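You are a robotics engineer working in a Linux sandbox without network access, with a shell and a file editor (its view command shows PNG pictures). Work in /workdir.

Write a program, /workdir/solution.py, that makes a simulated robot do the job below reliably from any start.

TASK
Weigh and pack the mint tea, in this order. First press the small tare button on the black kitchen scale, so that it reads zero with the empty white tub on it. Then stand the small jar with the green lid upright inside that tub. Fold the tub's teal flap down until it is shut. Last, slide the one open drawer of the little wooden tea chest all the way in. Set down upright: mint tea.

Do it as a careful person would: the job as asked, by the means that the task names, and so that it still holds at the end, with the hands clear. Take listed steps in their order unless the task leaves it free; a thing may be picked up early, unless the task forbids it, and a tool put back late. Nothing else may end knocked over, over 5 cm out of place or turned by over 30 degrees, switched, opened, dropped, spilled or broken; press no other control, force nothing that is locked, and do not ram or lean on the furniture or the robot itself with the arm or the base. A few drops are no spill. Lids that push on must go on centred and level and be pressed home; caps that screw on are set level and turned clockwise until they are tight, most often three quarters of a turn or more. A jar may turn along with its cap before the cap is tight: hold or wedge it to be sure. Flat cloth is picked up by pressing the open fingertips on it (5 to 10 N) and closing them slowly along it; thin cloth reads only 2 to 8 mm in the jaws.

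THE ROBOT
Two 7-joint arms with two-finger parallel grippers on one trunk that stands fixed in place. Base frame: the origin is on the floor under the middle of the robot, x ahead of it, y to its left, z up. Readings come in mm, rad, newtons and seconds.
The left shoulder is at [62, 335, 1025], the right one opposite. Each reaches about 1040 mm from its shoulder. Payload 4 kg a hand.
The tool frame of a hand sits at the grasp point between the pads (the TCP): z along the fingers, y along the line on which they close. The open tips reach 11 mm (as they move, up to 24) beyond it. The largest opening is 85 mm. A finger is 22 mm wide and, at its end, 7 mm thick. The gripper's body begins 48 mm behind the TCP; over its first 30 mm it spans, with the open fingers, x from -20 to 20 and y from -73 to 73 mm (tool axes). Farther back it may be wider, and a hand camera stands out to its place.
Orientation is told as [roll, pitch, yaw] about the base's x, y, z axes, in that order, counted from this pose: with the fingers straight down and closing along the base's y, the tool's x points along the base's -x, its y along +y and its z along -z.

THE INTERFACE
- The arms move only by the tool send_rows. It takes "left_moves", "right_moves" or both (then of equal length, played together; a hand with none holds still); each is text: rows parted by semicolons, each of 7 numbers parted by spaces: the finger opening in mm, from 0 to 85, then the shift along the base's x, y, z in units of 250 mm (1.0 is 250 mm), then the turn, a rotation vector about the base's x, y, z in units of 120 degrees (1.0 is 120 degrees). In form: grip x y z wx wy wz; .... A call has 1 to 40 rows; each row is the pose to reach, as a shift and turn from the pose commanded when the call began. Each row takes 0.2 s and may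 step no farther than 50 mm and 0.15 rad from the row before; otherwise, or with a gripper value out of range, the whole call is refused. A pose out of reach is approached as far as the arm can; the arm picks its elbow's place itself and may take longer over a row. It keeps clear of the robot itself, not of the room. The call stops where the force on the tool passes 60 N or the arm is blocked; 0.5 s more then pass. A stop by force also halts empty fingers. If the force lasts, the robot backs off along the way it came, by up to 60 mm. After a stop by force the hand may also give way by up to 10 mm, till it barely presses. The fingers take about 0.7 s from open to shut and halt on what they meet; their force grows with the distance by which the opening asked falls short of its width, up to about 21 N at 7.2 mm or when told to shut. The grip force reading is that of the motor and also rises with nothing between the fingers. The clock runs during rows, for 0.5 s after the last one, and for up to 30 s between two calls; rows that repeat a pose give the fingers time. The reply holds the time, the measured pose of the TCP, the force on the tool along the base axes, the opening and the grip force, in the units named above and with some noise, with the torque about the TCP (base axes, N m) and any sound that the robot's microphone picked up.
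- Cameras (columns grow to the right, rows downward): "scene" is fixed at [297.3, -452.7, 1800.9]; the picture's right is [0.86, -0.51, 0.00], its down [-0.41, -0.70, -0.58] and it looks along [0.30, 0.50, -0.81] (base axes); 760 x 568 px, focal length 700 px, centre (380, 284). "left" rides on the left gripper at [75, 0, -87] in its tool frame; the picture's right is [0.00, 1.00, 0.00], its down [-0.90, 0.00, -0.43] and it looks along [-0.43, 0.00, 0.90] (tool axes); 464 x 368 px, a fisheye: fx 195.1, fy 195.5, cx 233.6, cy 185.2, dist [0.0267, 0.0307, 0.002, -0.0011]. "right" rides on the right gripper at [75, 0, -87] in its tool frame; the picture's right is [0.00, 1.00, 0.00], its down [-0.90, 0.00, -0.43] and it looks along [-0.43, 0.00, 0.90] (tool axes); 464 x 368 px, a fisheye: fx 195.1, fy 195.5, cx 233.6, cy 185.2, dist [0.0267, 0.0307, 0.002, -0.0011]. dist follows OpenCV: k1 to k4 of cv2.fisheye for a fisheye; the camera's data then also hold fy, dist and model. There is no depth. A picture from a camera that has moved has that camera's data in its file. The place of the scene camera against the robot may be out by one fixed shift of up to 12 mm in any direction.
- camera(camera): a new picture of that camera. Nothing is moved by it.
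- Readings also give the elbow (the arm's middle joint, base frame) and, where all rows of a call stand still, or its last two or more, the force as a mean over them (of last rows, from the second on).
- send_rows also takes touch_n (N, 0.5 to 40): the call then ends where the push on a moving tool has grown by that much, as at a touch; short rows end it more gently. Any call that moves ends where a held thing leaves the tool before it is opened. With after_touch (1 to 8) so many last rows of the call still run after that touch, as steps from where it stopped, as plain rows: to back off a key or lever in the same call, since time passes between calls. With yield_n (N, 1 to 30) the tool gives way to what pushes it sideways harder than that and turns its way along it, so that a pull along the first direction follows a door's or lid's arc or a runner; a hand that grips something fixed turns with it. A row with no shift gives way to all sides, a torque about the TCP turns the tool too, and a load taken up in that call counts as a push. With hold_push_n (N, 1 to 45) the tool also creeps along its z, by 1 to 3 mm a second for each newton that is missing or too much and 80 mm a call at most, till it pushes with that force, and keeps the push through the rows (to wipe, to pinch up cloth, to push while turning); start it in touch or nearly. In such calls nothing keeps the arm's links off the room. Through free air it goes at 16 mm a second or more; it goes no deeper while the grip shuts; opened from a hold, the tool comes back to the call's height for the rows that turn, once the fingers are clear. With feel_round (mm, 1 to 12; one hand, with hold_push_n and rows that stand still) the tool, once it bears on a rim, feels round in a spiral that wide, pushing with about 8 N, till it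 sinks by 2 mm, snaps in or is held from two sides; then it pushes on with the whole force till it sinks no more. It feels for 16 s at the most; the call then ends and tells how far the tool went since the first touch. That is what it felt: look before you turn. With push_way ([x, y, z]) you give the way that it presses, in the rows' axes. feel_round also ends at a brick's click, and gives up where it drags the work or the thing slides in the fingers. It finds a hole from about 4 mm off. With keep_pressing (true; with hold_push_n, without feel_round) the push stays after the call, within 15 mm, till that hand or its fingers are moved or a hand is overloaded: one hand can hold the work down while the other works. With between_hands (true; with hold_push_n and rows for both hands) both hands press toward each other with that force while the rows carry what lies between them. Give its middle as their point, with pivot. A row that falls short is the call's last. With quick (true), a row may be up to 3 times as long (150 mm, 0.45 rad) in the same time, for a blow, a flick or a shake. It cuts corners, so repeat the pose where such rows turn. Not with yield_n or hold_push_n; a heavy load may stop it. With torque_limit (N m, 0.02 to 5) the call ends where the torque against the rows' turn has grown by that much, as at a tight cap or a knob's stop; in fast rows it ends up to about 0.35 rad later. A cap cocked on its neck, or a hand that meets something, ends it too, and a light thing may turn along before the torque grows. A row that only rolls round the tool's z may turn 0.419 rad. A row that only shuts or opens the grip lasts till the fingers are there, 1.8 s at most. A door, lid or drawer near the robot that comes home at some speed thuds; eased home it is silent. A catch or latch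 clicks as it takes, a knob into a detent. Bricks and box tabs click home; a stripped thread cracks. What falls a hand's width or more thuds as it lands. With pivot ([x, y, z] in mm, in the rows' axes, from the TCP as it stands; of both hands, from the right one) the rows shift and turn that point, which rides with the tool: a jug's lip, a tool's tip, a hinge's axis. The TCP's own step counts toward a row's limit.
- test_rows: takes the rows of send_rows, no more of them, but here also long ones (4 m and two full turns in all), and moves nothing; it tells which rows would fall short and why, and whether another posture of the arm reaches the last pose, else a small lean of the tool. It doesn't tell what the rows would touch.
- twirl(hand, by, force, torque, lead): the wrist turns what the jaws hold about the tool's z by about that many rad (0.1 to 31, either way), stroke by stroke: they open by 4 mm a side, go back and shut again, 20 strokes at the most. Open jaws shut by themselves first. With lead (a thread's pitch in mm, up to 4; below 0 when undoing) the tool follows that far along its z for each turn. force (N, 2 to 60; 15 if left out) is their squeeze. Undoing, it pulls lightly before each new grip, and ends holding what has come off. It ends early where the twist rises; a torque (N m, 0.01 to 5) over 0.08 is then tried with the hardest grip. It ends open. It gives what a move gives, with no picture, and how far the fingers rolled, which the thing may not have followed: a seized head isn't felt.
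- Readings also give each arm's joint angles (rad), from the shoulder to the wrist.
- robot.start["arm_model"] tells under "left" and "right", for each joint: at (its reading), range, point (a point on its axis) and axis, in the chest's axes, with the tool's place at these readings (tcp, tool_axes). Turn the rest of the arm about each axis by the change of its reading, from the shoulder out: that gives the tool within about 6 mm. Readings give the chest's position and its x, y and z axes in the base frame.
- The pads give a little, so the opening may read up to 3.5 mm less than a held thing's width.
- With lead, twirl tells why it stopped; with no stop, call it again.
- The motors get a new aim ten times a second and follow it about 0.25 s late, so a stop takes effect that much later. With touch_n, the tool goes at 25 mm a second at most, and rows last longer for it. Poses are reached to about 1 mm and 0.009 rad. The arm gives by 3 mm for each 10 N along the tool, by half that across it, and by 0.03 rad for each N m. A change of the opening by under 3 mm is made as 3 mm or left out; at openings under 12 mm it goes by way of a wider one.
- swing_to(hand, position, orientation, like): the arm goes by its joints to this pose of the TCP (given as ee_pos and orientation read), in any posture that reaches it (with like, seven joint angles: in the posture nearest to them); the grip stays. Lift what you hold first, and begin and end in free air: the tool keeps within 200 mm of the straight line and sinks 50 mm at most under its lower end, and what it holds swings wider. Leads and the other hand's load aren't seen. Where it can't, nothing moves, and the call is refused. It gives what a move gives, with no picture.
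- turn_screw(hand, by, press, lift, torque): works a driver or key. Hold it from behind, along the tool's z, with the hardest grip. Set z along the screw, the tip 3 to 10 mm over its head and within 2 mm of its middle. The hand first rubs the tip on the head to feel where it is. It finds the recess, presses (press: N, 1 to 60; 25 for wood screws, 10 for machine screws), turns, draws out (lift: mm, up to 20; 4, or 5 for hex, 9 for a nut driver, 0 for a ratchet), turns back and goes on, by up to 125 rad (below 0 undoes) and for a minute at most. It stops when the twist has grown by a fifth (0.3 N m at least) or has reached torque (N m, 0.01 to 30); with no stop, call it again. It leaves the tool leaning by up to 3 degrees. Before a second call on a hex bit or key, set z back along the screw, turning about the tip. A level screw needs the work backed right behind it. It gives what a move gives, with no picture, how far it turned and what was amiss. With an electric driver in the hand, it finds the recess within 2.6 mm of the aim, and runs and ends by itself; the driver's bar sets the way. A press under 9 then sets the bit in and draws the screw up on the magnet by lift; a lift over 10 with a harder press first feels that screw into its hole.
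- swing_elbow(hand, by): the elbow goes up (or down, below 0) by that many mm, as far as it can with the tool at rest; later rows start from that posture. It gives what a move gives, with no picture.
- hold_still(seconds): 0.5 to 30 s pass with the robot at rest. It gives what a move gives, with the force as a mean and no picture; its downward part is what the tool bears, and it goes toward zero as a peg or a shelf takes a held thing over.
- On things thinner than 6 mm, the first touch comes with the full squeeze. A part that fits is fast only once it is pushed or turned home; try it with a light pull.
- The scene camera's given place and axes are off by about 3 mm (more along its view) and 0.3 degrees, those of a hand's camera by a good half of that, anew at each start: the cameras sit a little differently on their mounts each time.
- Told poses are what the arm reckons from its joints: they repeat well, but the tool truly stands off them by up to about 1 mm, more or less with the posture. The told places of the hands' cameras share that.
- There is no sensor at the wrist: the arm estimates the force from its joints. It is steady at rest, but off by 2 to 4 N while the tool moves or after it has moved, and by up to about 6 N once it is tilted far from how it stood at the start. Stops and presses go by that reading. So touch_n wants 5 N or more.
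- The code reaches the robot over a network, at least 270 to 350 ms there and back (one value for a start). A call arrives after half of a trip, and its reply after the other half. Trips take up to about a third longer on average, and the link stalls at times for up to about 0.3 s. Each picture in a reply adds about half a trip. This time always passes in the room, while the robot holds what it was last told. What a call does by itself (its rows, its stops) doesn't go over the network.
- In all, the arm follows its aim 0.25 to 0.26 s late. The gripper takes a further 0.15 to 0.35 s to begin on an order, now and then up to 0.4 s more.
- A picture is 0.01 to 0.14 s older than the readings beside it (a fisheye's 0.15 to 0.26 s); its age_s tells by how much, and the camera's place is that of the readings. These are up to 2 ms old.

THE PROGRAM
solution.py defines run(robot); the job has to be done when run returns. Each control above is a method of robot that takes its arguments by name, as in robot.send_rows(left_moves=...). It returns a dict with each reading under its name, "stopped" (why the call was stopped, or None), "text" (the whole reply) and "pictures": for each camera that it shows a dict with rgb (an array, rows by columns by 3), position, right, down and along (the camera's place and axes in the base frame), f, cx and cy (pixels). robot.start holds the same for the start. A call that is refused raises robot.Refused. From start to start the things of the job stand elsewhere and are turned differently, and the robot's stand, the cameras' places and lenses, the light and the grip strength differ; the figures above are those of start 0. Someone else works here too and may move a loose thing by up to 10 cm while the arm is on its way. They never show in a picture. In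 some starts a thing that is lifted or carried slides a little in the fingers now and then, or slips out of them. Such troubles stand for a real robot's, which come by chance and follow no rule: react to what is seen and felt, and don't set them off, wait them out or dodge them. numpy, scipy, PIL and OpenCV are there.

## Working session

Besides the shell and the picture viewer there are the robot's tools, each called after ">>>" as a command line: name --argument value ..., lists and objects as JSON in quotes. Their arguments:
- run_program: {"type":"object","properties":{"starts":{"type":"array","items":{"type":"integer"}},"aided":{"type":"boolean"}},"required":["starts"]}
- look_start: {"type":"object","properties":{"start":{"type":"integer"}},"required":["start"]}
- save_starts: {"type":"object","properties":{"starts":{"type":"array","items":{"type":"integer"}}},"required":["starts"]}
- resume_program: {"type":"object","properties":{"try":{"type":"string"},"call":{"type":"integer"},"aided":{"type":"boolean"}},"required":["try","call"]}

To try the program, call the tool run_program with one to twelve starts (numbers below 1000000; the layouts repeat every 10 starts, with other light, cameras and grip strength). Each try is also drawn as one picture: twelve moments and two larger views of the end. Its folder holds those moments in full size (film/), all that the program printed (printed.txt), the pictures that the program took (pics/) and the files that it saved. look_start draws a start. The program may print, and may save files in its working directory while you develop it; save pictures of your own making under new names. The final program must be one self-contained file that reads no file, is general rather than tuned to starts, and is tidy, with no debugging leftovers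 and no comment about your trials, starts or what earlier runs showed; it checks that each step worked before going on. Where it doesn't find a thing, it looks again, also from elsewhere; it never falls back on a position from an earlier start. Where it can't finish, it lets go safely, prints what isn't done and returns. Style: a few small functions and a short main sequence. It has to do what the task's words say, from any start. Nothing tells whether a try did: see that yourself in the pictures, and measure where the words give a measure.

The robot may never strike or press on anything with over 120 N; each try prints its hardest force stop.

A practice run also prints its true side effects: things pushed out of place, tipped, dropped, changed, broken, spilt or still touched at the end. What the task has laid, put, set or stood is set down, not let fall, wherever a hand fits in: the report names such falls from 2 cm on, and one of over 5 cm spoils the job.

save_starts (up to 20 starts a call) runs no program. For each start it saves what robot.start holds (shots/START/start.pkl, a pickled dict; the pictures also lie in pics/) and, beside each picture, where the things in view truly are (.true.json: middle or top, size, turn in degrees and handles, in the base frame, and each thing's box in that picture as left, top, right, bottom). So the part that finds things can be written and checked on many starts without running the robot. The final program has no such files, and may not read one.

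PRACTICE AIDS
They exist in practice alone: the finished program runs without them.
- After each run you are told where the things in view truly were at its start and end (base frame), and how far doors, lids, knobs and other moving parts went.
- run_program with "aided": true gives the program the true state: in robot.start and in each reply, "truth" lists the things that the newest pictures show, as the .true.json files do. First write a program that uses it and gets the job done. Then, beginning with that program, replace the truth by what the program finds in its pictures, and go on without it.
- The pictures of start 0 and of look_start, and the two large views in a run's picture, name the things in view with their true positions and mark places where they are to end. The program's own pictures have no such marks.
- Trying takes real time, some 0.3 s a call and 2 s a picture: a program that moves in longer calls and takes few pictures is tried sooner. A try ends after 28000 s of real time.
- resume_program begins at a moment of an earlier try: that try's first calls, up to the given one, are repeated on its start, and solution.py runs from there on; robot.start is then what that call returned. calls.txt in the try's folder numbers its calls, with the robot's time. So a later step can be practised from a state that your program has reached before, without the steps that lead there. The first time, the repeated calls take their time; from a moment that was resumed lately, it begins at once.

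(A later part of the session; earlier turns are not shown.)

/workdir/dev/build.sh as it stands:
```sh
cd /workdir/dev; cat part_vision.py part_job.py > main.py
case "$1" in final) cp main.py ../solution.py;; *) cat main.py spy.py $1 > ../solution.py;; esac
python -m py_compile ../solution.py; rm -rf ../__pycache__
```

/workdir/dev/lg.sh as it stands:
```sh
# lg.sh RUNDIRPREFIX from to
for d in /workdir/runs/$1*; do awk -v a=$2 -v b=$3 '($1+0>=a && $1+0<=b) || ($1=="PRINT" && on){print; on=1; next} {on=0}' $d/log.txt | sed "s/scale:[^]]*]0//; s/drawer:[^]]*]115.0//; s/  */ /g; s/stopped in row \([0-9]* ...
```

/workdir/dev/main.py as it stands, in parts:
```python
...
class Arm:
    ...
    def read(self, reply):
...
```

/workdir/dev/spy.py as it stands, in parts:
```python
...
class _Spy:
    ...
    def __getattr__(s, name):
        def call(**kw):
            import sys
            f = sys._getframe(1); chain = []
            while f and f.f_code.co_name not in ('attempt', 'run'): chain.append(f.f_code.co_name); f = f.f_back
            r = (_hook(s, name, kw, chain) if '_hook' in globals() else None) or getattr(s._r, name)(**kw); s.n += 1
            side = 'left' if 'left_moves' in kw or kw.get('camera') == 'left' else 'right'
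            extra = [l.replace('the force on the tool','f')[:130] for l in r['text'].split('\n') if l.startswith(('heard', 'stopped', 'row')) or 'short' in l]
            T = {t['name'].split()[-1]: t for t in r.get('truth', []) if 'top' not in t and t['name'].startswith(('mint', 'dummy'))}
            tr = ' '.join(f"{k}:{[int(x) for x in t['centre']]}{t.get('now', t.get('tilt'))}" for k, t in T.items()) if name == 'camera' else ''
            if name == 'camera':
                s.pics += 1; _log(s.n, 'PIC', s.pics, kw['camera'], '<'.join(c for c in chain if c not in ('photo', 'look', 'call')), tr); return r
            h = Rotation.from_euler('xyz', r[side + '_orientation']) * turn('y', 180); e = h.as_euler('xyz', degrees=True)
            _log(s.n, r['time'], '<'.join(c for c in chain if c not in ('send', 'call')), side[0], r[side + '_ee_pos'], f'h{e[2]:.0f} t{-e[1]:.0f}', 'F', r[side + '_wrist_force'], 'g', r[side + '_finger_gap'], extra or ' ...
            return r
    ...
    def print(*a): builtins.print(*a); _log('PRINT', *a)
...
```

>>> run_program --starts '[0,1,2,3,4,15,26,17,8,9]' --aided true

```text
start 0: the program ran to its end; ended at 191 s after 79 calls; force stops 0; side effects: none; picture: runs/016_start0/film.png
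truly, at the start (base frame, mm): kitchen scale tare button middle [489.0, -235.0, 959.0], slid to -0.0 (shut 0.0, open 2.0); mint tea jar middle [662.0, 151.0, 966.0], turned -62.0 degrees; dummy keeper tub top [593.0, -180.0, 961.0], turned 0.0 degrees; dummy keeper lid middle [593.0, -122.0, 1071.0], turned to 105.0 degrees (shut 0.0, open 105.0); mint tea drawer middle [846.0, 50.0, 972.0], slid to 115.0 (shut 0.0, open 115.0); dummy keeper tub middle [593.0, -180.0, 988.0], turned 0.0 degrees; kitchen scale middle [575.0, -180.0, 949.0], turned -90.0 degrees
truly, at the end (base frame, mm): kitchen scale tare button middle [489.0, -235.0, 959.0], slid to -0.0 (shut 0.0, open 2.0); dummy keeper lid middle [594.0, -185.0, 1021.0], turned to -0.0 degrees (shut 0.0, open 105.0); mint tea drawer middle [961.0, 50.0, 972.0], slid to 0.0 (shut 0.0, open 115.0); dummy keeper tub middle [594.0, -179.0, 988.0], turned 0.0 degrees; kitchen scale middle [575.0, -180.0, 949.0], turned -90.0 degrees; mango baby food middle [716.0, 316.0, 995.0], turned -18.0 degrees; baby jar carousel middle [740.0, 390.0, 969.0], turned to -0.0 degrees (shut 0.0, open 360.0)
truly, parts that move: kitchen scale tare button slides from 0 (shut) to 2 (open) mm: -0 at the start, -0 to 1.2 on the way, -0 at the end; dummy keeper lid turns from 0 (shut) to 105 (open) degrees: 105 at the start, -0 to 105 on the way, -0 at the end; mint tea drawer slides from 0 (shut) to 115 (open) mm: 115 at the start, -0 to 115 on the way, 0 at the end; baby jar carousel turns from 0 (shut) to 360 (open) degrees: -0 at the start, -0 to -0 on the way, -0 at the end; fennel tea drawer slides from 0 (shut) to 115 (open) mm: 0 at the start, 0 to 0 on the way, 0 at the end; rooibos tea drawer slides from 0 (shut)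 to 115 (open) mm: 0 at the start, 0 to 0 on the way, 0 at the end; berry tea drawer slides from 0 (shut) to 115 (open) mm: 0 at the start, 0 to 0 on the way, 0 at the end; vegetable top drawer slides from 0 (shut) to 420 (open) mm: 0 at the start, 0 to 0 on the way, 0 at the end
pack_jar: the jar is not in the fingers
All done.

start 1: the program ran to its end; ended at 360 s after 176 calls; force stops 0; side effects: tea jar tipped; tea jar was dropped, not set down; picture: runs/016_start1/film.png
truly, at the start (base frame, mm): kitchen scale tare button middle [594.0, -127.0, 959.0], slid to -0.0 (shut 0.0, open 2.0); mint tea jar middle [766.0, 144.0, 966.0], turned 147.0 degrees; dummy keeper tub top [698.0, -72.0, 961.0], turned 0.0 degrees; dummy keeper lid middle [698.0, -14.0, 1071.0], turned to 105.0 degrees (shut 0.0, open 105.0); mint tea drawer middle [846.0, 50.0, 972.0], slid to 115.0 (shut 0.0, open 115.0)
truly, at the end (base frame, mm): kitchen scale tare button middle [594.0, -127.0, 959.0], slid to -0.0 (shut 0.0, open 2.0); mint tea jar middle [668.0, 55.0, 964.0], turned 75.0 degrees; dummy keeper tub top [698.0, -72.0, 961.0], turned 0.0 degrees; dummy keeper lid middle [698.0, -14.0, 1071.0], turned to 105.0 degrees (shut 0.0, open 105.0); mint tea drawer middle [846.0, 50.0, 972.0], slid to 115.0 (shut 0.0, open 115.0); mango baby food middle [716.0, 316.0, 995.0], turned -18.0 degrees
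truly, parts that move: kitchen scale tare button slides from 0 (shut) to 2 (open) mm: -0 at the start, -0 to 0.8 on the way, -0 at the end; dummy keeper lid turns from 0 (shut) to 105 (open) degrees: 105 at the start, 105 to 105 on the way, 105 at the end; mint tea drawer slides from 0 (shut) to 115 (open) mm: 115 at the start, 115 to 115 on the way, 115 at the end; baby jar carousel turns from 0 (shut) to 360 (open) degrees: -0 at the start, -0 to -0 on the way, -0 at the end; berry tea drawer slides from 0 (shut) to 115 (open) mm: 0 at the start, 0 to 0 on the way, 0 at the end; fennel tea drawer slides from 0 (shut) to 115 (open) mm: 0 at the start, 0 to 0 on the way, 0 at the end; camomile tea drawer slides from 0 (shut) to 115 (open) mm: 0 at the start, 0 to 0 on the way, 0 at the end; alarm battery flap turns from 0 (shut) to 150 (open) degrees: 0 at the start, 0 to 0 on the way, 0 at the end
pack_jar: the jar is not in the fingers
pack_jar: no upright jar is to be seen
pack_jar: no upright jar is to be seen
pack_jar: no upright jar is to be seen
pack_jar: no upright jar is to be seen
pack_jar: no upright jar is to be seen
Not done: stand the jar in the tub, shut the flap, shut the drawer

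start 2: the program ran to its end; ended at 367 s after 176 calls; force stops 0; side effects: tea jar tipped; tea jar was dropped, not set down; picture: runs/016_start2/film.png
truly, at the start (base frame, mm): kitchen scale tare button middle [644.0, -9.0, 959.0], slid to -0.0 (shut 0.0, open 2.0); mint tea jar middle [571.0, 374.0, 966.0], turned 58.0 degrees; dummy keeper lid middle [748.0, 104.0, 1071.0], turned to 105.0 degrees (shut 0.0, open 105.0); mint tea drawer middle [896.0, 150.0, 972.0], slid to 115.0 (shut 0.0, open 115.0)
truly, at the end (base frame, mm): kitchen scale tare button middle [644.0, -9.0, 959.0], slid to -0.0 (shut 0.0, open 2.0); mint tea jar middle [736.0, 44.0, 986.0], turned 106.0 degrees; dummy keeper tub top [750.0, 47.0, 961.0], turned 3.0 degrees; dummy keeper lid middle [747.0, 105.0, 1071.0], turned to 105.0 degrees (shut 0.0, open 105.0); mint tea drawer middle [896.0, 150.0, 972.0], slid to 115.0 (shut 0.0, open 115.0)
truly, parts that move: kitchen scale tare button slides from 0 (shut) to 2 (open) mm: -0 at the start, -0 to 1.5 on the way, -0 at the end; dummy keeper lid turns from 0 (shut) to 105 (open) degrees: 105 at the start, 105 to 105 on the way, 105 at the end; mint tea drawer slides from 0 (shut) to 115 (open) mm: 115 at the start, 115 to 115 on the way, 115 at the end; baby jar carousel turns from 0 (shut) to 360 (open) degrees: -0 at the start, -0 to -0 on the way, -0 at the end; berry tea drawer slides from 0 (shut) to 115 (open) mm: 0 at the start, 0 to 0 on the way, 0 at the end; fennel tea drawer slides from 0 (shut) to 115 (open) mm: 0 at the start, 0 to 0 on the way, 0 at the end; camomile tea drawer slides from 0 (shut) to 115 (open) mm: 0 at the start, 0 to 0 on the way, 0 at the end; alarm battery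 flap turns from 0 (shut) to 150 (open) degrees: 0 at the start, 0 to 0 on the way, 0 at the end
pack_jar: the jar is not in the fingers
pack_jar: no upright jar is to be seen
pack_jar: no upright jar is to be seen
pack_jar: no upright jar is to be seen
pack_jar: no upright jar is to be seen
pack_jar: no upright jar is to be seen
Not done: stand the jar in the tub, shut the flap, shut the drawer

start 3: the program ran to its end; ended at 215 s after 89 calls; force stops 0; side effects: none; picture: runs/016_start3/film.png
truly, at the start (base frame, mm): kitchen scale tare button middle [538.0, -185.0, 959.0], slid to -0.0 (shut 0.0, open 2.0); mint tea jar middle [767.0, 3.0, 966.0], turned 67.0 degrees; dummy keeper lid middle [642.0, -72.0, 1071.0], turned to 105.0 degrees (shut 0.0, open 105.0); mint tea drawer middle [846.0, 100.0, 972.0], slid to 115.0 (shut 0.0, open 115.0); dummy keeper tub middle [642.0, -130.0, 988.0], turned 0.0 degrees; kitchen scale middle [624.0, -130.0, 949.0], turned -90.0 degrees
truly, at the end (base frame, mm): kitchen scale tare button middle [538.0, -185.0, 959.0], slid to -0.0 (shut 0.0, open 2.0); dummy keeper tub top [642.0, -130.0, 961.0], turned 0.0 degrees; dummy keeper lid middle [642.0, -136.0, 1021.0], turned to -0.0 degrees (shut 0.0, open 105.0); mint tea drawer middle [961.0, 100.0, 972.0], slid to 0.0 (shut 0.0, open 115.0); dummy keeper tub middle [642.0, -130.0, 988.0], turned 0.0 degrees; kitchen scale middle [624.0, -130.0, 949.0], turned -90.0 degrees; mango baby food middle [716.0, 366.0, 995.0], turned -18.0 degrees; baby jar carousel middle [740.0, 440.0, 969.0], turned to -0.0 degrees (shut 0.0, open 360.0)
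truly, parts that move: kitchen scale tare button slides from 0 (shut) to 2 (open) mm: -0 at the start, -0 to 1.1 on the way, -0 at the end; dummy keeper lid turns from 0 (shut) to 105 (open) degrees: 105 at the start, -0 to 105 on the way, -0 at the end; mint tea drawer slides from 0 (shut) to 115 (open) mm: 115 at the start, -0 to 115 on the way, 0 at the end; baby jar carousel turns from 0 (shut) to 360 (open) degrees: -0 at the start, -0 to -0 on the way, -0 at the end; berry tea drawer slides from 0 (shut) to 115 (open) mm: 0 at the start, 0 to 0 on the way, 0 at the end; fennel tea drawer slides from 0 (shut) to 115 (open) mm: 0 at the start, 0 to 0 on the way, 0 at the end; camomile tea drawer slides from 0 (shut) to 115 (open) mm: 0 at the start, 0 to 0 on the way, 0 at the end; alarm battery flap turns from 0 (shut) to 150 (open) degrees: 0 at the start, 0 to 0 on the way, 0 at the end
pack_jar: the jar is not between the fingers
pack_jar: the jar is not in the fingers
All done.

start 4: the program ran to its end; ended at 250 s after 136 calls; force stops 0; side effects: tea jar broken; tea jar was dropped, not set down; picture: runs/016_start4/film.png
truly, at the start (base frame, mm): kitchen scale tare button middle [594.0, -225.0, 959.0], slid to -0.0 (shut 0.0, open 2.0); mint tea jar middle [767.0, 48.0, 966.0], turned 138.0 degrees; dummy keeper tub top [698.0, -170.0, 961.0], turned 0.0 degrees; dummy keeper lid middle [698.0, -112.0, 1071.0], turned to 105.0 degrees (shut 0.0, open 105.0); mint tea drawer middle [846.0, 100.0, 972.0], slid to 115.0 (shut 0.0, open 115.0)
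truly, at the end (base frame, mm): kitchen scale tare button middle [594.0, -225.0, 959.0], slid to -0.0 (shut 0.0, open 2.0); mint tea jar middle [464292.0, 8184.0, -59981.0], turned -160.0 degrees; dummy keeper tub top [698.0, -170.0, 961.0], turned 0.0 degrees; dummy keeper lid middle [698.0, -112.0, 1071.0], turned to 105.0 degrees (shut 0.0, open 105.0); mint tea drawer middle [846.0, 100.0, 972.0], slid to 115.0 (shut 0.0, open 115.0); mango baby food middle [716.0, 366.0, 995.0], turned -18.0 degrees; dummy keeper tub middle [698.0, -170.0, 988.0], turned 0.0 degrees; kitchen scale middle [680.0, -170.0, 949.0], turned -90.0 degrees; baby jar carousel middle [740.0, 440.0, 969.0], turned to -0.0 degrees (shut 0.0, open 360.0)
truly, parts that move: kitchen scale tare button slides from 0 (shut) to 2 (open) mm: -0 at the start, -0 to 1 on the way, -0 at the end; dummy keeper lid turns from 0 (shut) to 105 (open) degrees: 105 at the start, 105 to 105 on the way, 105 at the end; mint tea drawer slides from 0 (shut) to 115 (open) mm: 115 at the start, 115 to 115 on the way, 115 at the end; baby jar carousel turns from 0 (shut) to 360 (open) degrees: -0 at the start, -0 to -0 on the way, -0 at the end; alarm battery flap turns from 0 (shut) to 150 (open) degrees: 0 at the start, 0 to 0 on the way, 0 at the end; berry tea drawer slides from 0 (shut) to 115 (open) mm: 0 at the start, 0 to 0 on the way, 0 at the end; camomile tea drawer slides from 0 (shut) to 115 (open) mm: 0 at the start, 0 to 0 on the way, 0 at the end; fennel tea drawer slides from 0 (shut) to 115 (open) mm: 0 at the start, 0 to 0 on the way, 0 at the end
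pack_jar: the jar is not in the fingers
pack_jar: no upright jar is to be seen
pack_jar: no upright jar is to be seen
pack_jar: no upright jar is to be seen
pack_jar: no upright jar is to be seen
pack_jar: no upright jar is to be seen
Not done: stand the jar in the tub, shut the flap, shut the drawer

start 15: the program ran to its end; ended at 183 s after 79 calls; force stops 0; side effects: none; picture: runs/016_start15/film.png
truly, at the start (base frame, mm): kitchen scale tare button middle [627.0, -185.0, 959.0], slid to -0.0 (shut 0.0, open 2.0); mint tea jar middle [544.0, -51.0, 966.0], turned -158.0 degrees; dummy keeper tub top [731.0, -130.0, 961.0], turned 0.0 degrees; dummy keeper lid middle [731.0, -72.0, 1071.0], turned to 105.0 degrees (shut 0.0, open 105.0); mint tea drawer middle [846.0, 100.0, 972.0], slid to 115.0 (shut 0.0, open 115.0)
truly, at the end (base frame, mm): kitchen scale tare button middle [627.0, -185.0, 959.0], slid to -0.0 (shut 0.0, open 2.0); mint tea jar middle [731.0, -129.0, 988.0], turned -88.0 degrees; dummy keeper tub top [731.0, -131.0, 961.0], turned 0.0 degrees; dummy keeper lid middle [731.0, -137.0, 1021.0], turned to -0.0 degrees (shut 0.0, open 105.0); mint tea drawer middle [961.0, 100.0, 972.0], slid to 0.0 (shut 0.0, open 115.0); mango baby food middle [716.0, 366.0, 995.0], turned -18.0 degrees; baby jar carousel middle [740.0, 440.0, 969.0], turned to -0.0 degrees (shut 0.0, open 360.0)
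truly, parts that move: kitchen scale tare button slides from 0 (shut) to 2 (open) mm: -0 at the start, -0 to 1.5 on the way, -0 at the end; dummy keeper lid turns from 0 (shut) to 105 (open) degrees: 105 at the start, -0 to 105 on the way, -0 at the end; mint tea drawer slides from 0 (shut) to 115 (open) mm: 115 at the start, -0 to 115 on the way, 0 at the end; baby jar carousel turns from 0 (shut) to 360 (open) degrees: -0 at the start, -0 to -0 on the way, -0 at the end; berry tea drawer slides from 0 (shut) to 115 (open) mm: 0 at the start, 0 to 0 on the way, 0 at the end; alarm battery flap turns from 0 (shut) to 150 (open) degrees: 0 at the start, 0 to 0 on the way, 0 at the end; camomile tea drawer slides from 0 (shut) to 115 (open) mm: 0 at the start, 0 to 0 on the way, 0 at the end; fennel tea drawer slides from 0 (shut) to 115 (open) mm: 0 at the start, 0 to 0 on the way, 0 at the end
pack_jar: the jar is not in the fingers
All done.

start 26: the program ran to its end; ended at 185 s after 78 calls; force stops 0; side effects: none; picture: runs/016_start26/film.png
truly, at the start (base frame, mm): kitchen scale tare button middle [697.0, -235.0, 959.0], slid to -0.0 (shut 0.0, open 2.0); mint tea jar middle [566.0, 130.0, 966.0], turned 97.0 degrees; dummy keeper tub top [801.0, -180.0, 961.0], turned 0.0 degrees; dummy keeper lid middle [801.0, -122.0, 1071.0], turned to 105.0 degrees (shut 0.0, open 105.0); mint tea drawer middle [846.0, 50.0, 972.0], slid to 115.0 (shut 0.0, open 115.0)
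truly, at the end (base frame, mm): kitchen scale tare button middle [697.0, -235.0, 959.0], slid to -0.0 (shut 0.0, open 2.0); mint tea jar middle [802.0, -180.0, 988.0], turned 177.0 degrees; dummy keeper tub top [802.0, -180.0, 961.0], turned 0.0 degrees; dummy keeper lid middle [802.0, -186.0, 1021.0], turned to -0.0 degrees (shut 0.0, open 105.0); mint tea drawer middle [961.0, 50.0, 972.0], slid to 0.0 (shut 0.0, open 115.0); mango baby food middle [716.0, 316.0, 995.0], turned -18.0 degrees
truly, parts that move: kitchen scale tare button slides from 0 (shut) to 2 (open) mm: -0 at the start, -0 to 0.8 on the way, -0 at the end; dummy keeper lid turns from 0 (shut) to 105 (open) degrees: 105 at the start, -0 to 105 on the way, -0 at the end; mint tea drawer slides from 0 (shut) to 115 (open) mm: 115 at the start, -0 to 115 on the way, 0 at the end; baby jar carousel turns from 0 (shut) to 360 (open) degrees: -0 at the start, -0 to -0 on the way, -0 at the end; alarm battery flap turns from 0 (shut) to 150 (open) degrees: 0 at the start, 0 to 0 on the way, 0 at the end; berry tea drawer slides from 0 (shut) to 115 (open) mm: 0 at the start, 0 to 0 on the way, 0 at the end; camomile tea drawer slides from 0 (shut) to 115 (open) mm: 0 at the start, 0 to 0 on the way, 0 at the end; fennel tea drawer slides from 0 (shut) to 115 (open) mm: 0 at the start, 0 to 0 on the way, 0 at the end
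pack_jar: the jar is not in the fingers
All done.

start 17: the program ran to its end; ended at 204 s after 85 calls; force stops 0; side effects: none; picture: runs/016_start17/film.png
truly, at the start (base frame, mm): kitchen scale tare button middle [511.0, -185.0, 959.0], slid to -0.0 (shut 0.0, open 2.0); mint tea jar middle [714.0, 127.0, 966.0], turned -178.0 degrees; dummy keeper tub top [615.0, -130.0, 961.0], turned 0.0 degrees; dummy keeper lid middle [615.0, -72.0, 1071.0], turned to 105.0 degrees (shut 0.0, open 105.0); mint tea drawer middle [846.0, 100.0, 972.0], slid to 115.0 (shut 0.0, open 115.0); dummy keeper tub middle [615.0, -130.0, 988.0], turned 0.0 degrees; kitchen scale middle [597.0, -130.0, 949.0], turned -90.0 degrees
truly, at the end (base frame, mm): kitchen scale tare button middle [511.0, -185.0, 959.0], slid to -0.0 (shut 0.0, open 2.0); dummy keeper lid middle [618.0, -136.0, 1021.0], turned to -0.0 degrees (shut 0.0, open 105.0); mint tea drawer middle [961.0, 100.0, 972.0], slid to 0.0 (shut 0.0, open 115.0); dummy keeper tub middle [618.0, -130.0, 988.0], turned 1.0 degrees; kitchen scale middle [597.0, -130.0, 949.0], turned -90.0 degrees; mango baby food middle [716.0, 366.0, 995.0], turned -18.0 degrees; baby jar carousel middle [740.0, 440.0, 969.0], turned to -0.0 degrees (shut 0.0, open 360.0)
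truly, parts that move: kitchen scale tare button slides from 0 (shut) to 2 (open) mm: -0 at the start, -0 to 1.5 on the way, -0 at the end; dummy keeper lid turns from 0 (shut) to 105 (open) degrees: 105 at the start, -0 to 105 on the way, -0 at the end; mint tea drawer slides from 0 (shut) to 115 (open) mm: 115 at the start, -0 to 115 on the way, 0 at the end; baby jar carousel turns from 0 (shut) to 360 (open) degrees: -0 at the start, -0 to -0 on the way, -0 at the end; fennel tea drawer slides from 0 (shut) to 115 (open) mm: 0 at the start, 0 to 0 on the way, 0 at the end; berry tea drawer slides from 0 (shut) to 115 (open) mm: 0 at the start, 0 to 0 on the way, 0 at the end; rooibos tea drawer slides from 0 (shut) to 115 (open) mm: 0 at the start, 0 to 0 on the way, 0 at the end; camomile tea drawer slides from 0 (shut) to 115 (open) mm: 0 at the start, 0 to 0 on the way, 0 at the end
pack_jar: the jar is not where it was
pack_jar: the jar is not in the fingers
All done.

start 8: the program ran to its end; ended at 249 s after 136 calls; force stops 0; side effects: tea jar tipped; tea jar was dropped, not set down; picture: runs/016_start8/film.png
truly, at the start (base frame, mm): kitchen scale tare button middle [512.0, -185.0, 959.0], slid to -0.0 (shut 0.0, open 2.0); mint tea jar middle [521.0, 224.0, 966.0], turned -102.0 degrees; dummy keeper lid middle [616.0, -72.0, 1071.0], turned to 105.0 degrees (shut 0.0, open 105.0); mint tea drawer middle [846.0, 100.0, 972.0], slid to 115.0 (shut 0.0, open 115.0); dummy keeper tub middle [616.0, -130.0, 988.0], turned 0.0 degrees; kitchen scale middle [598.0, -130.0, 949.0], turned -90.0 degrees
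truly, at the end (base frame, mm): kitchen scale tare button middle [512.0, -185.0, 959.0], slid to -0.0 (shut 0.0, open 2.0); mint tea jar middle [118.0, -143.0, 69.0], turned -153.0 degrees; dummy keeper tub top [616.0, -130.0, 961.0], turned 0.0 degrees; dummy keeper lid middle [615.0, -72.0, 1071.0], turned to 105.0 degrees (shut 0.0, open 105.0); mint tea drawer middle [846.0, 100.0, 972.0], slid to 115.0 (shut 0.0, open 115.0); dummy keeper tub middle [616.0, -130.0, 988.0], turned 0.0 degrees; kitchen scale middle [598.0, -130.0, 949.0], turned -90.0 degrees; mango baby food middle [716.0, 366.0, 995.0], turned -18.0 degrees; baby jar carousel middle [740.0, 440.0, 969.0], turned to -0.0 degrees (shut 0.0, open 360.0)
truly, parts that move: kitchen scale tare button slides from 0 (shut) to 2 (open) mm: -0 at the start, -0 to 1.3 on the way, -0 at the end; dummy keeper lid turns from 0 (shut) to 105 (open) degrees: 105 at the start, 105 to 105 on the way, 105 at the end; mint tea drawer slides from 0 (shut) to 115 (open) mm: 115 at the start, 115 to 115 on the way, 115 at the end; baby jar carousel turns from 0 (shut) to 360 (open) degrees: -0 at the start, -0 to -0 on the way, -0 at the end; vegetable top drawer slides from 0 (shut) to 420 (open) mm: 0 at the start, 0 to 0 on the way, 0 at the end; rooibos tea drawer slides from 0 (shut) to 115 (open) mm: 0 at the start, 0 to 0 on the way, 0 at the end; breakfast tea drawer slides from 0 (shut) to 115 (open) mm: 0 at the start, 0 to 0 on the way, 0 at the end
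pack_jar: the jar is not in the fingers
pack_jar: no upright jar is to be seen
pack_jar: no upright jar is to be seen
pack_jar: no upright jar is to be seen
pack_jar: no upright jar is to be seen
pack_jar: no upright jar is to be seen
Not done: stand the jar in the tub, shut the flap, shut the drawer

start 9: the program ran to its end; ended at 295 s after 142 calls; force stops 0; side effects: tea jar tipped; tea jar was dropped, not set down; picture: runs/016_start9/film.png
truly, at the start (base frame, mm): kitchen scale tare button middle [644.0, -162.0, 959.0], slid to -0.0 (shut 0.0, open 2.0); mint tea jar middle [561.0, 119.0, 966.0], turned 89.0 degrees; dummy keeper tub top [748.0, -107.0, 961.0], turned 0.0 degrees; dummy keeper lid middle [748.0, -49.0, 1071.0], turned to 105.0 degrees (shut 0.0, open 105.0); mint tea drawer middle [896.0, 50.0, 972.0], slid to 115.0 (shut 0.0, open 115.0)
truly, at the end (base frame, mm): kitchen scale tare button middle [644.0, -162.0, 959.0], slid to -0.0 (shut 0.0, open 2.0); mint tea jar middle [570.0, -59.0, 964.0], turned 85.0 degrees; dummy keeper tub top [748.0, -107.0, 961.0], turned 0.0 degrees; dummy keeper lid middle [748.0, -49.0, 1071.0], turned to 105.0 degrees (shut 0.0, open 105.0); mint tea drawer middle [896.0, 50.0, 972.0], slid to 115.0 (shut 0.0, open 115.0)
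truly, parts that move: kitchen scale tare button slides from 0 (shut) to 2 (open) mm: -0 at the start, -0 to 1.5 on the way, -0 at the end; dummy keeper lid turns from 0 (shut) to 105 (open) degrees: 105 at the start, 105 to 105 on the way, 105 at the end; mint tea drawer slides from 0 (shut) to 115 (open) mm: 115 at the start, 115 to 115 on the way, 115 at the end; baby jar carousel turns from 0 (shut) to 360 (open) degrees: -0 at the start, -0 to -0 on the way, -0 at the end; berry tea drawer slides from 0 (shut) to 115 (open) mm: 0 at the start, 0 to 0 on the way, 0 at the end; fennel tea drawer slides from 0 (shut) to 115 (open) mm: 0 at the start, 0 to 0 on the way, 0 at the end; alarm battery flap turns from 0 (shut) to 150 (open) degrees: 0 at the start, 0 to 0 on the way, 0 at the end; camomile tea drawer slides from 0 (shut) to 115 (open) mm: 0 at the start, 0 to 0 on the way, 0 at the end
pack_jar: the jar is not in the fingers
pack_jar: no upright jar is to be seen
pack_jar: the right arm was stopped on its way
pack_jar: the right arm was stopped on its way
pack_jar: the right arm was stopped on its way
pack_jar: the right arm was stopped on its way
Not done: stand the jar in the tub, shut the flap, shut the drawer
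```

```bash
cd /workdir/dev; for d in ../runs/016_*; do echo $d $(grep INJECT $d/log.txt) "->" $(awk '/INJECT/{f=1} f&&/PIC/{print; exit}' $d/log.txt | grep -o "jar:[^ ]*"); done; bash lg.sh 016_start9 30 62 240 | cut -c1-240; grep -n "stopped on" -B1 ../runs/016_start9/log.txt | cut -c1-330
```

```text
../runs/016_start0 PRINT INJECT 0.41 [529.0,-7.0,1092.5] -> jar:[541,-4,966]0
../runs/016_start1 PRINT INJECT 0.37 [607.3,70.3,1093.6] -> jar:[668,55,964]90
../runs/016_start15 PRINT INJECT 0.41 [615.2,-130.8,1091.4] -> jar:[613,-154,984]0
../runs/016_start17 PRINT INJECT 0.81 [513.1,-132.9,1091.8] -> jar:[526,-137,984]0
../runs/016_start2 PRINT INJECT 0.9 [707.5,49.1,1091.9] -> jar:[736,44,986]90
../runs/016_start26 PRINT INJECT 0.71 [709.1,-180.2,1092.6] -> jar:[704,-160,984]0
../runs/016_start3 PRINT INJECT 0.3 [569.6,12.7,1092.4] -> jar:[566,45,966]0
../runs/016_start4 PRINT INJECT 0.61 [562.6,-103.9,1123.6] -> jar:[464292,8184,-59981]44
../runs/016_start8 PRINT INJECT 0.56 [491.6,-108.4,1091.6] -> jar:[118,-143,69]90
../runs/016_start9 PRINT INJECT 0.53 [616.9,-90.0,1092.4] -> jar:[570,-59,964]90
30 70.3 set_grip<take_jar<into_tub r [561.0,118.6,995.0] h-0 t25 F [0.8,1.9,-1.4] g 47.9 
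PRINT INJECT 0.53 [616.9,-90.0,1092.4]
31 77.7 carry<into_tub r [617.1,-90.0,1093.2] h0 t25 F [-0.1,3.9,-1.1] g 0.0 
32 79.5 wait<check_hold<carry<into_tub r [617.1,-90.0,1093.2] h0 t25 F [-0.2,3.6,-1.2] g 0.0 
PRINT pack_jar: the jar is not in the fingers
33 82.1 tr<look_down<tub_views r [678.2,-148.6,1208.5] h8 t32 F [-0.8,4.4,-1.9] g 0.0 
34 84.0 set_grip<look_down<tub_views r [678.3,-148.7,1208.6] h8 t32 F [-1.7,4.1,-2.7] g 85.2 
35 PIC 12 right look_down<tub_views jar:[570,-59,964]90 lid:[748,-49,1071]105.0 tub:[748,-107,988]0
36 86.5 tr<look_down<see_jar r [616.7,-89.7,1209.0] h12 t32 F [-1.3,1.9,-0.7] g 85.2 
37 PIC 13 right look_down<see_jar jar:[570,-59,964]90 lid:[748,-49,1071]105.0 tub:[748,-107,988]0
38 90.1 move<overviews<jar_spots<see_jar l [439.8,400.2,1209.2] h-20 t42 F [0.2,-0.6,0.6] g 85.2 
39 92.8 move<overviews<jar_spots<see_jar r [439.8,-150.4,1208.5] h20 t42 F [-1.7,4.5,-3.5] g 85.2 
40 PIC 14 right overviews<jar_spots<see_jar jar:[570,-59,964]90 lid:[748,-49,1071]105.0 tub:[748,-107,988]0
41 PIC 15 left overviews<jar_spots<see_jar jar:[570,-59,964]90 lid:[748,-49,1071]105.0 tub:[748,-107,988]0
42 PIC 16 scene overviews<jar_spots<see_jar jar:[570,-59,964]90 lid:[748,-49,1071]105.0 tub:[748,-107,988]0
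43 97.4 move<rest<travel<look_down<see_jar l [379.9,520.8,1208.5] h-0 t25 F [0.8,-1.6,0.6] g 85.2 
44 99.8 tr<look_down<see_jar r [579.5,-67.4,1208.7] h13 t32 F [-2.0,3.8,-1.5] g 85.2 
45 PIC 17 right look_down<see_jar jar:[570,-59,964]90 lid:[748,-49,1071]105.0 tub:[748,-107,988]0
46 105.4 tr<look_down<see_jar r [777.0,-465.8,1209.2] h-5 t32 F [-0.8,4.5,-1.2] g 85.2 
47 PIC 18 right look_down<see_jar jar:[570,-59,964]90 lid:[748,-49,1071]105.0 tub:[748,-107,988]0
48 109.8 move<overviews<jar_spots<see_jar r [439.8,-378.9,1209.0] h14 t42 F [-1.3,4.7,-1.6] g 85.2 
49 113.4 move<overviews<jar_spots<see_jar l [440.7,169.0,1209.8] h-15 t42 F [-0.5,-0.2,-0.1] g 85.2 
50 PIC 19 right overviews<jar_spots<see_jar jar:[570,-59,964]90 lid:[748,-49,1071]105.0 
51 PIC 20 left overviews<jar_spots<see_jar jar:[570,-59,964]90 lid:[748,-49,1071]105.0 
52 PIC 21 scene overviews<jar_spots<see_jar jar:[570,-59,964]90 lid:[748,-49,1071]105.0 
53 118.7 move<rest<travel<look_down<see_jar l [380.0,520.2,1207.9] h-0 t25 F [0.4,-1.3,0.6] g 85.2 
54 122.4 tr<look_down<see_jar r [580.0,-68.4,1208.8] h14 t32 F [-2.0,3.5,-1.1] g 85.2 
55 PIC 22 right look_down<see_jar jar:[570,-59,964]90 lid:[748,-49,1071]105.0 tub:[748,-107,988]0
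56 128.0 tr<look_down<see_jar r [776.2,-465.4,1208.8] h-6 t32 F [0.1,5.3,-1.5] g 85.2 
57 PIC 23 right look_down<see_jar jar:[570,-59,964]90 lid:[748,-49,1071]105.0 tub:[748,-107,988]0
58 130.9 move<overviews<jar_spots<see_jar l [440.0,560.3,1209.8] h-5 t42 F [-0.7,-2.1,1.2] g 85.2 
59 136.6 move<overviews<jar_spots<see_jar r [440.4,79.5,1208.5] h5 t42 F [-1.5,4.4,-1.7] g 85.2 
60 PIC 24 right overviews<jar_spots<see_jar jar:[570,-59,964]90 lid:[748,-49,1071]105.0 tub:[748,-107,988]0
61 PIC 25 left overviews<jar_spots<see_jar jar:[570,-59,964]90 lid:[748,-49,1071]105.0 tub:[748,-107,988]0
62 PIC 26 scene overviews<jar_spots<see_jar jar:[570,-59,964]90 lid:[748,-49,1071]105.0 tub:[748,-107,988]0
93-90 197.2 move<travel<look_down<see_jar<pack_jar r [785.1,-399.4,1207.6] h-2 t32 F [-0.7,5.3,-2.2] g 85.2 ['right hand out of reach,approached as far as the arm can: row 17 (row 17: joint 1 at its end (1 is at the shoulder); short by 18.'] 
94:PRINT pack_jar: the right arm was stopped on its way
--
117-113 242.9 move<travel<look_down<see_jar<pack_jar r [784.5,-401.3,1208.6] h-2 t32 F [-0.5,4.8,-2.0] g 85.2 ['right hand out of reach,approached as far as the arm can: row 17 (row 17: joint 1 at its end (1 is at the shoulder); short by 15.'] 
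118:PRINT pack_jar: the right arm was stopped on its way
--
131-126 266.6 move<travel<look_down<see_jar<pack_jar r [783.8,-400.4,1208.6] h-1 t32 F [-0.8,4.6,-1.7] g 85.2 ['right hand out of reach,approached as far as the arm can: row 17 (row 17: joint 1 at its end (1 is at the shoulder); short by 16.'] 
132:PRINT pack_jar: the right arm was stopped on its way
--
145-139 290.5 move<travel<look_down<see_jar<pack_jar r [785.1,-399.3,1208.5] h-1 t32 F [-0.5,4.5,-1.8] g 85.2 ['right hand out of reach,approached as far as the arm can: row 17 (row 17: joint 1 at its end (1 is at the shoulder); short by 17.'] 
146:PRINT pack_jar: the right arm was stopped on its way
```

View /workdir/runs/016_start9/film.png

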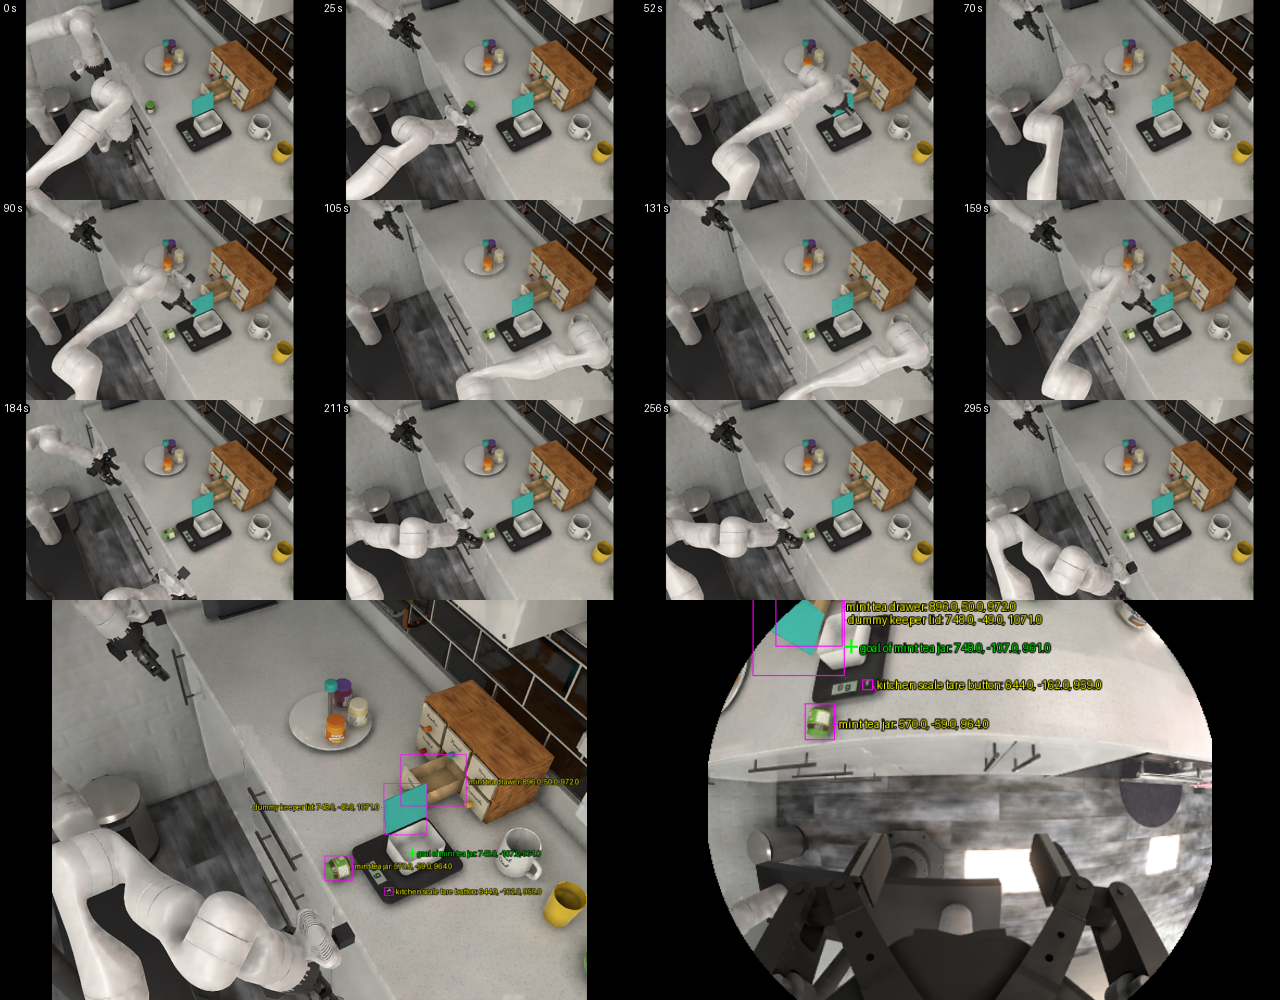

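```bash
cd /workdir/dev && bash lg.sh 016_start9 62 90 150 | grep -v PIC | cut -c1-130; python - <<'E'
import glob,re
for d in sorted(glob.glob('/workdir/runs/01[1345]_*')):
    L=open(d+'/log.txt').read().split('\n'); out=[]
    for i,l in enumerate(L):
        if 'PIC' in l and ' into_tub' in l:
            tcp=re.search(r'\[([-\d.,]+)\]',L[i-1]).group(1); j=re.search(r'jar:\[([-\d.,]+)\](\d+)',l)
            if j: out.append(([round(float(a)-float(b)) for a,b in zip(tcp.split(','),j.group(1).split(','))],j.group(2)))
    print(d[-11:],out,end=' | ')
E
```

```text
63 140.6 move<rest<travel<look_down<see_jar l [380.0,519.4,1208.8] h-0 t25 F [0.9,-0.3,1.0] g 85.2 
64 143.2 tr<look_down<see_jar r [579.2,-68.3,1209.7] h14 t32 F [-1.0,3.6,-1.7] g 85.2 
66 148.8 tr<look_down<see_jar r [775.9,-465.6,1208.8] h-5 t32 F [-0.4,4.8,-1.4] g 85.2 
PRINT pack_jar: no upright jar is to be seen
68 152.9 tr<look_down<tub_views r [677.6,-146.9,1209.0] h8 t32 F [-0.8,3.2,-2.4] g 85.2 
70 155.4 tr<look_down<see_jar r [617.3,-89.9,1208.8] h12 t32 F [-1.0,3.9,-1.9] g 85.2 
72 158.9 move<overviews<jar_spots<see_jar l [439.6,400.3,1208.5] h-20 t42 F [-0.5,-0.2,1.5] g 85.2 
73 161.6 move<overviews<jar_spots<see_jar r [439.3,-150.3,1209.2] h20 t42 F [-0.4,4.6,-2.0] g 85.2 
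77 166.2 move<rest<travel<look_down<see_jar l [379.5,520.5,1209.0] h-0 t25 F [0.4,-1.5,0.8] g 85.2 
78 169.0 tr<look_down<see_jar r [580.8,-67.4,1208.3] h13 t31 F [-1.8,3.4,-1.6] g 85.2 
80 174.6 tr<look_down<see_jar r [776.5,-465.5,1209.4] h-5 t32 F [-1.0,4.5,-1.6] g 85.2 
82 179.2 move<overviews<jar_spots<see_jar r [439.3,-379.7,1208.9] h15 t42 F [-1.0,3.6,-2.9] g 85.2 
83 182.8 move<overviews<jar_spots<see_jar l [440.5,169.0,1208.5] h-15 t42 F [-0.3,0.1,0.5] g 85.2 
87 188.0 move<rest<travel<look_down<see_jar l [379.9,520.8,1209.1] h-0 t25 F [-0.4,-1.9,1.6] g 85.2 
88 191.7 tr<look_down<see_jar r [580.4,-67.7,1208.3] h14 t32 F [-1.4,3.2,-2.6] g 85.2 
90 197.2 tr<look_down<see_jar r [785.1,-399.4,1207.6] h-2 t32 F [-0.7,5.3,-2.2] g 85.2 ['right hand out of reach,approached as far
PRINT pack_jar: the right arm was stopped on its way
011_start13 [([0, -3, 28], '0')] | 011_start14 [([0, 2, 27], '0')] | 011_start15 [] | 011_start16 [] | 011_start17 [] | 011_start18 [([0, -2, 29], '0')] | 011_start19 [([0, 0, 28], '1')] | 013_start15 [([0, 2, 28], '1')] | 013_start16 [([1, 0, 28], '0')] | 013_start17 [([0, -1, 28], '0')] | 014_start20 [] | 014_start21 [([0, 0, 29], '0')] | 014_start22 [([-1, -3, 28], '0')] | 014_start23 [([0, 2, 30], '6')] | 014_start24 [([1, 3, 28], '0')] | 014_start25 [([0, 0, 30], '0')] | 014_start26 [([0, 0, 28], '1')] | 014_start27 [([0, 2, 28], '1')] | 014_start28 [([0, 3, 29], '0')] | 014_start29 [([0, 0, 28], '0')] | 015_start20 [([0, 0, 30], '0')] | 015_start26 [([1, 1, 30], '4')] | 015_start30 [([0, 1, 29], '0')] | 015_start31 [([-1, 2, 29], '0')] | 015_start32 [([0, -1, 30], '1')] | 015_start33 [([0, 1, 29], '0')] | 015_start34 [([0, 2, 28], '0')] | 015_start35 [([0, 0, 29], '1')] | 015_start36 [([2, 3, 28], '0')] | 015_start37 [([0, 0, 30], '3')]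 | 
```

```bash
cd /workdir/dev && python - <<'E'
s=open('spy.py').read()
s=s.replace("'g', r[side + '_finger_gap'], extra or '', tr)","'g', r[side + '_finger_gap'], extra or '', tr, 'q', [round(q, 1) for q in r[side + '_joint angles']])")
open('spy.py','w').write(s)
E
bash build.sh
```

```text
(no output)
```

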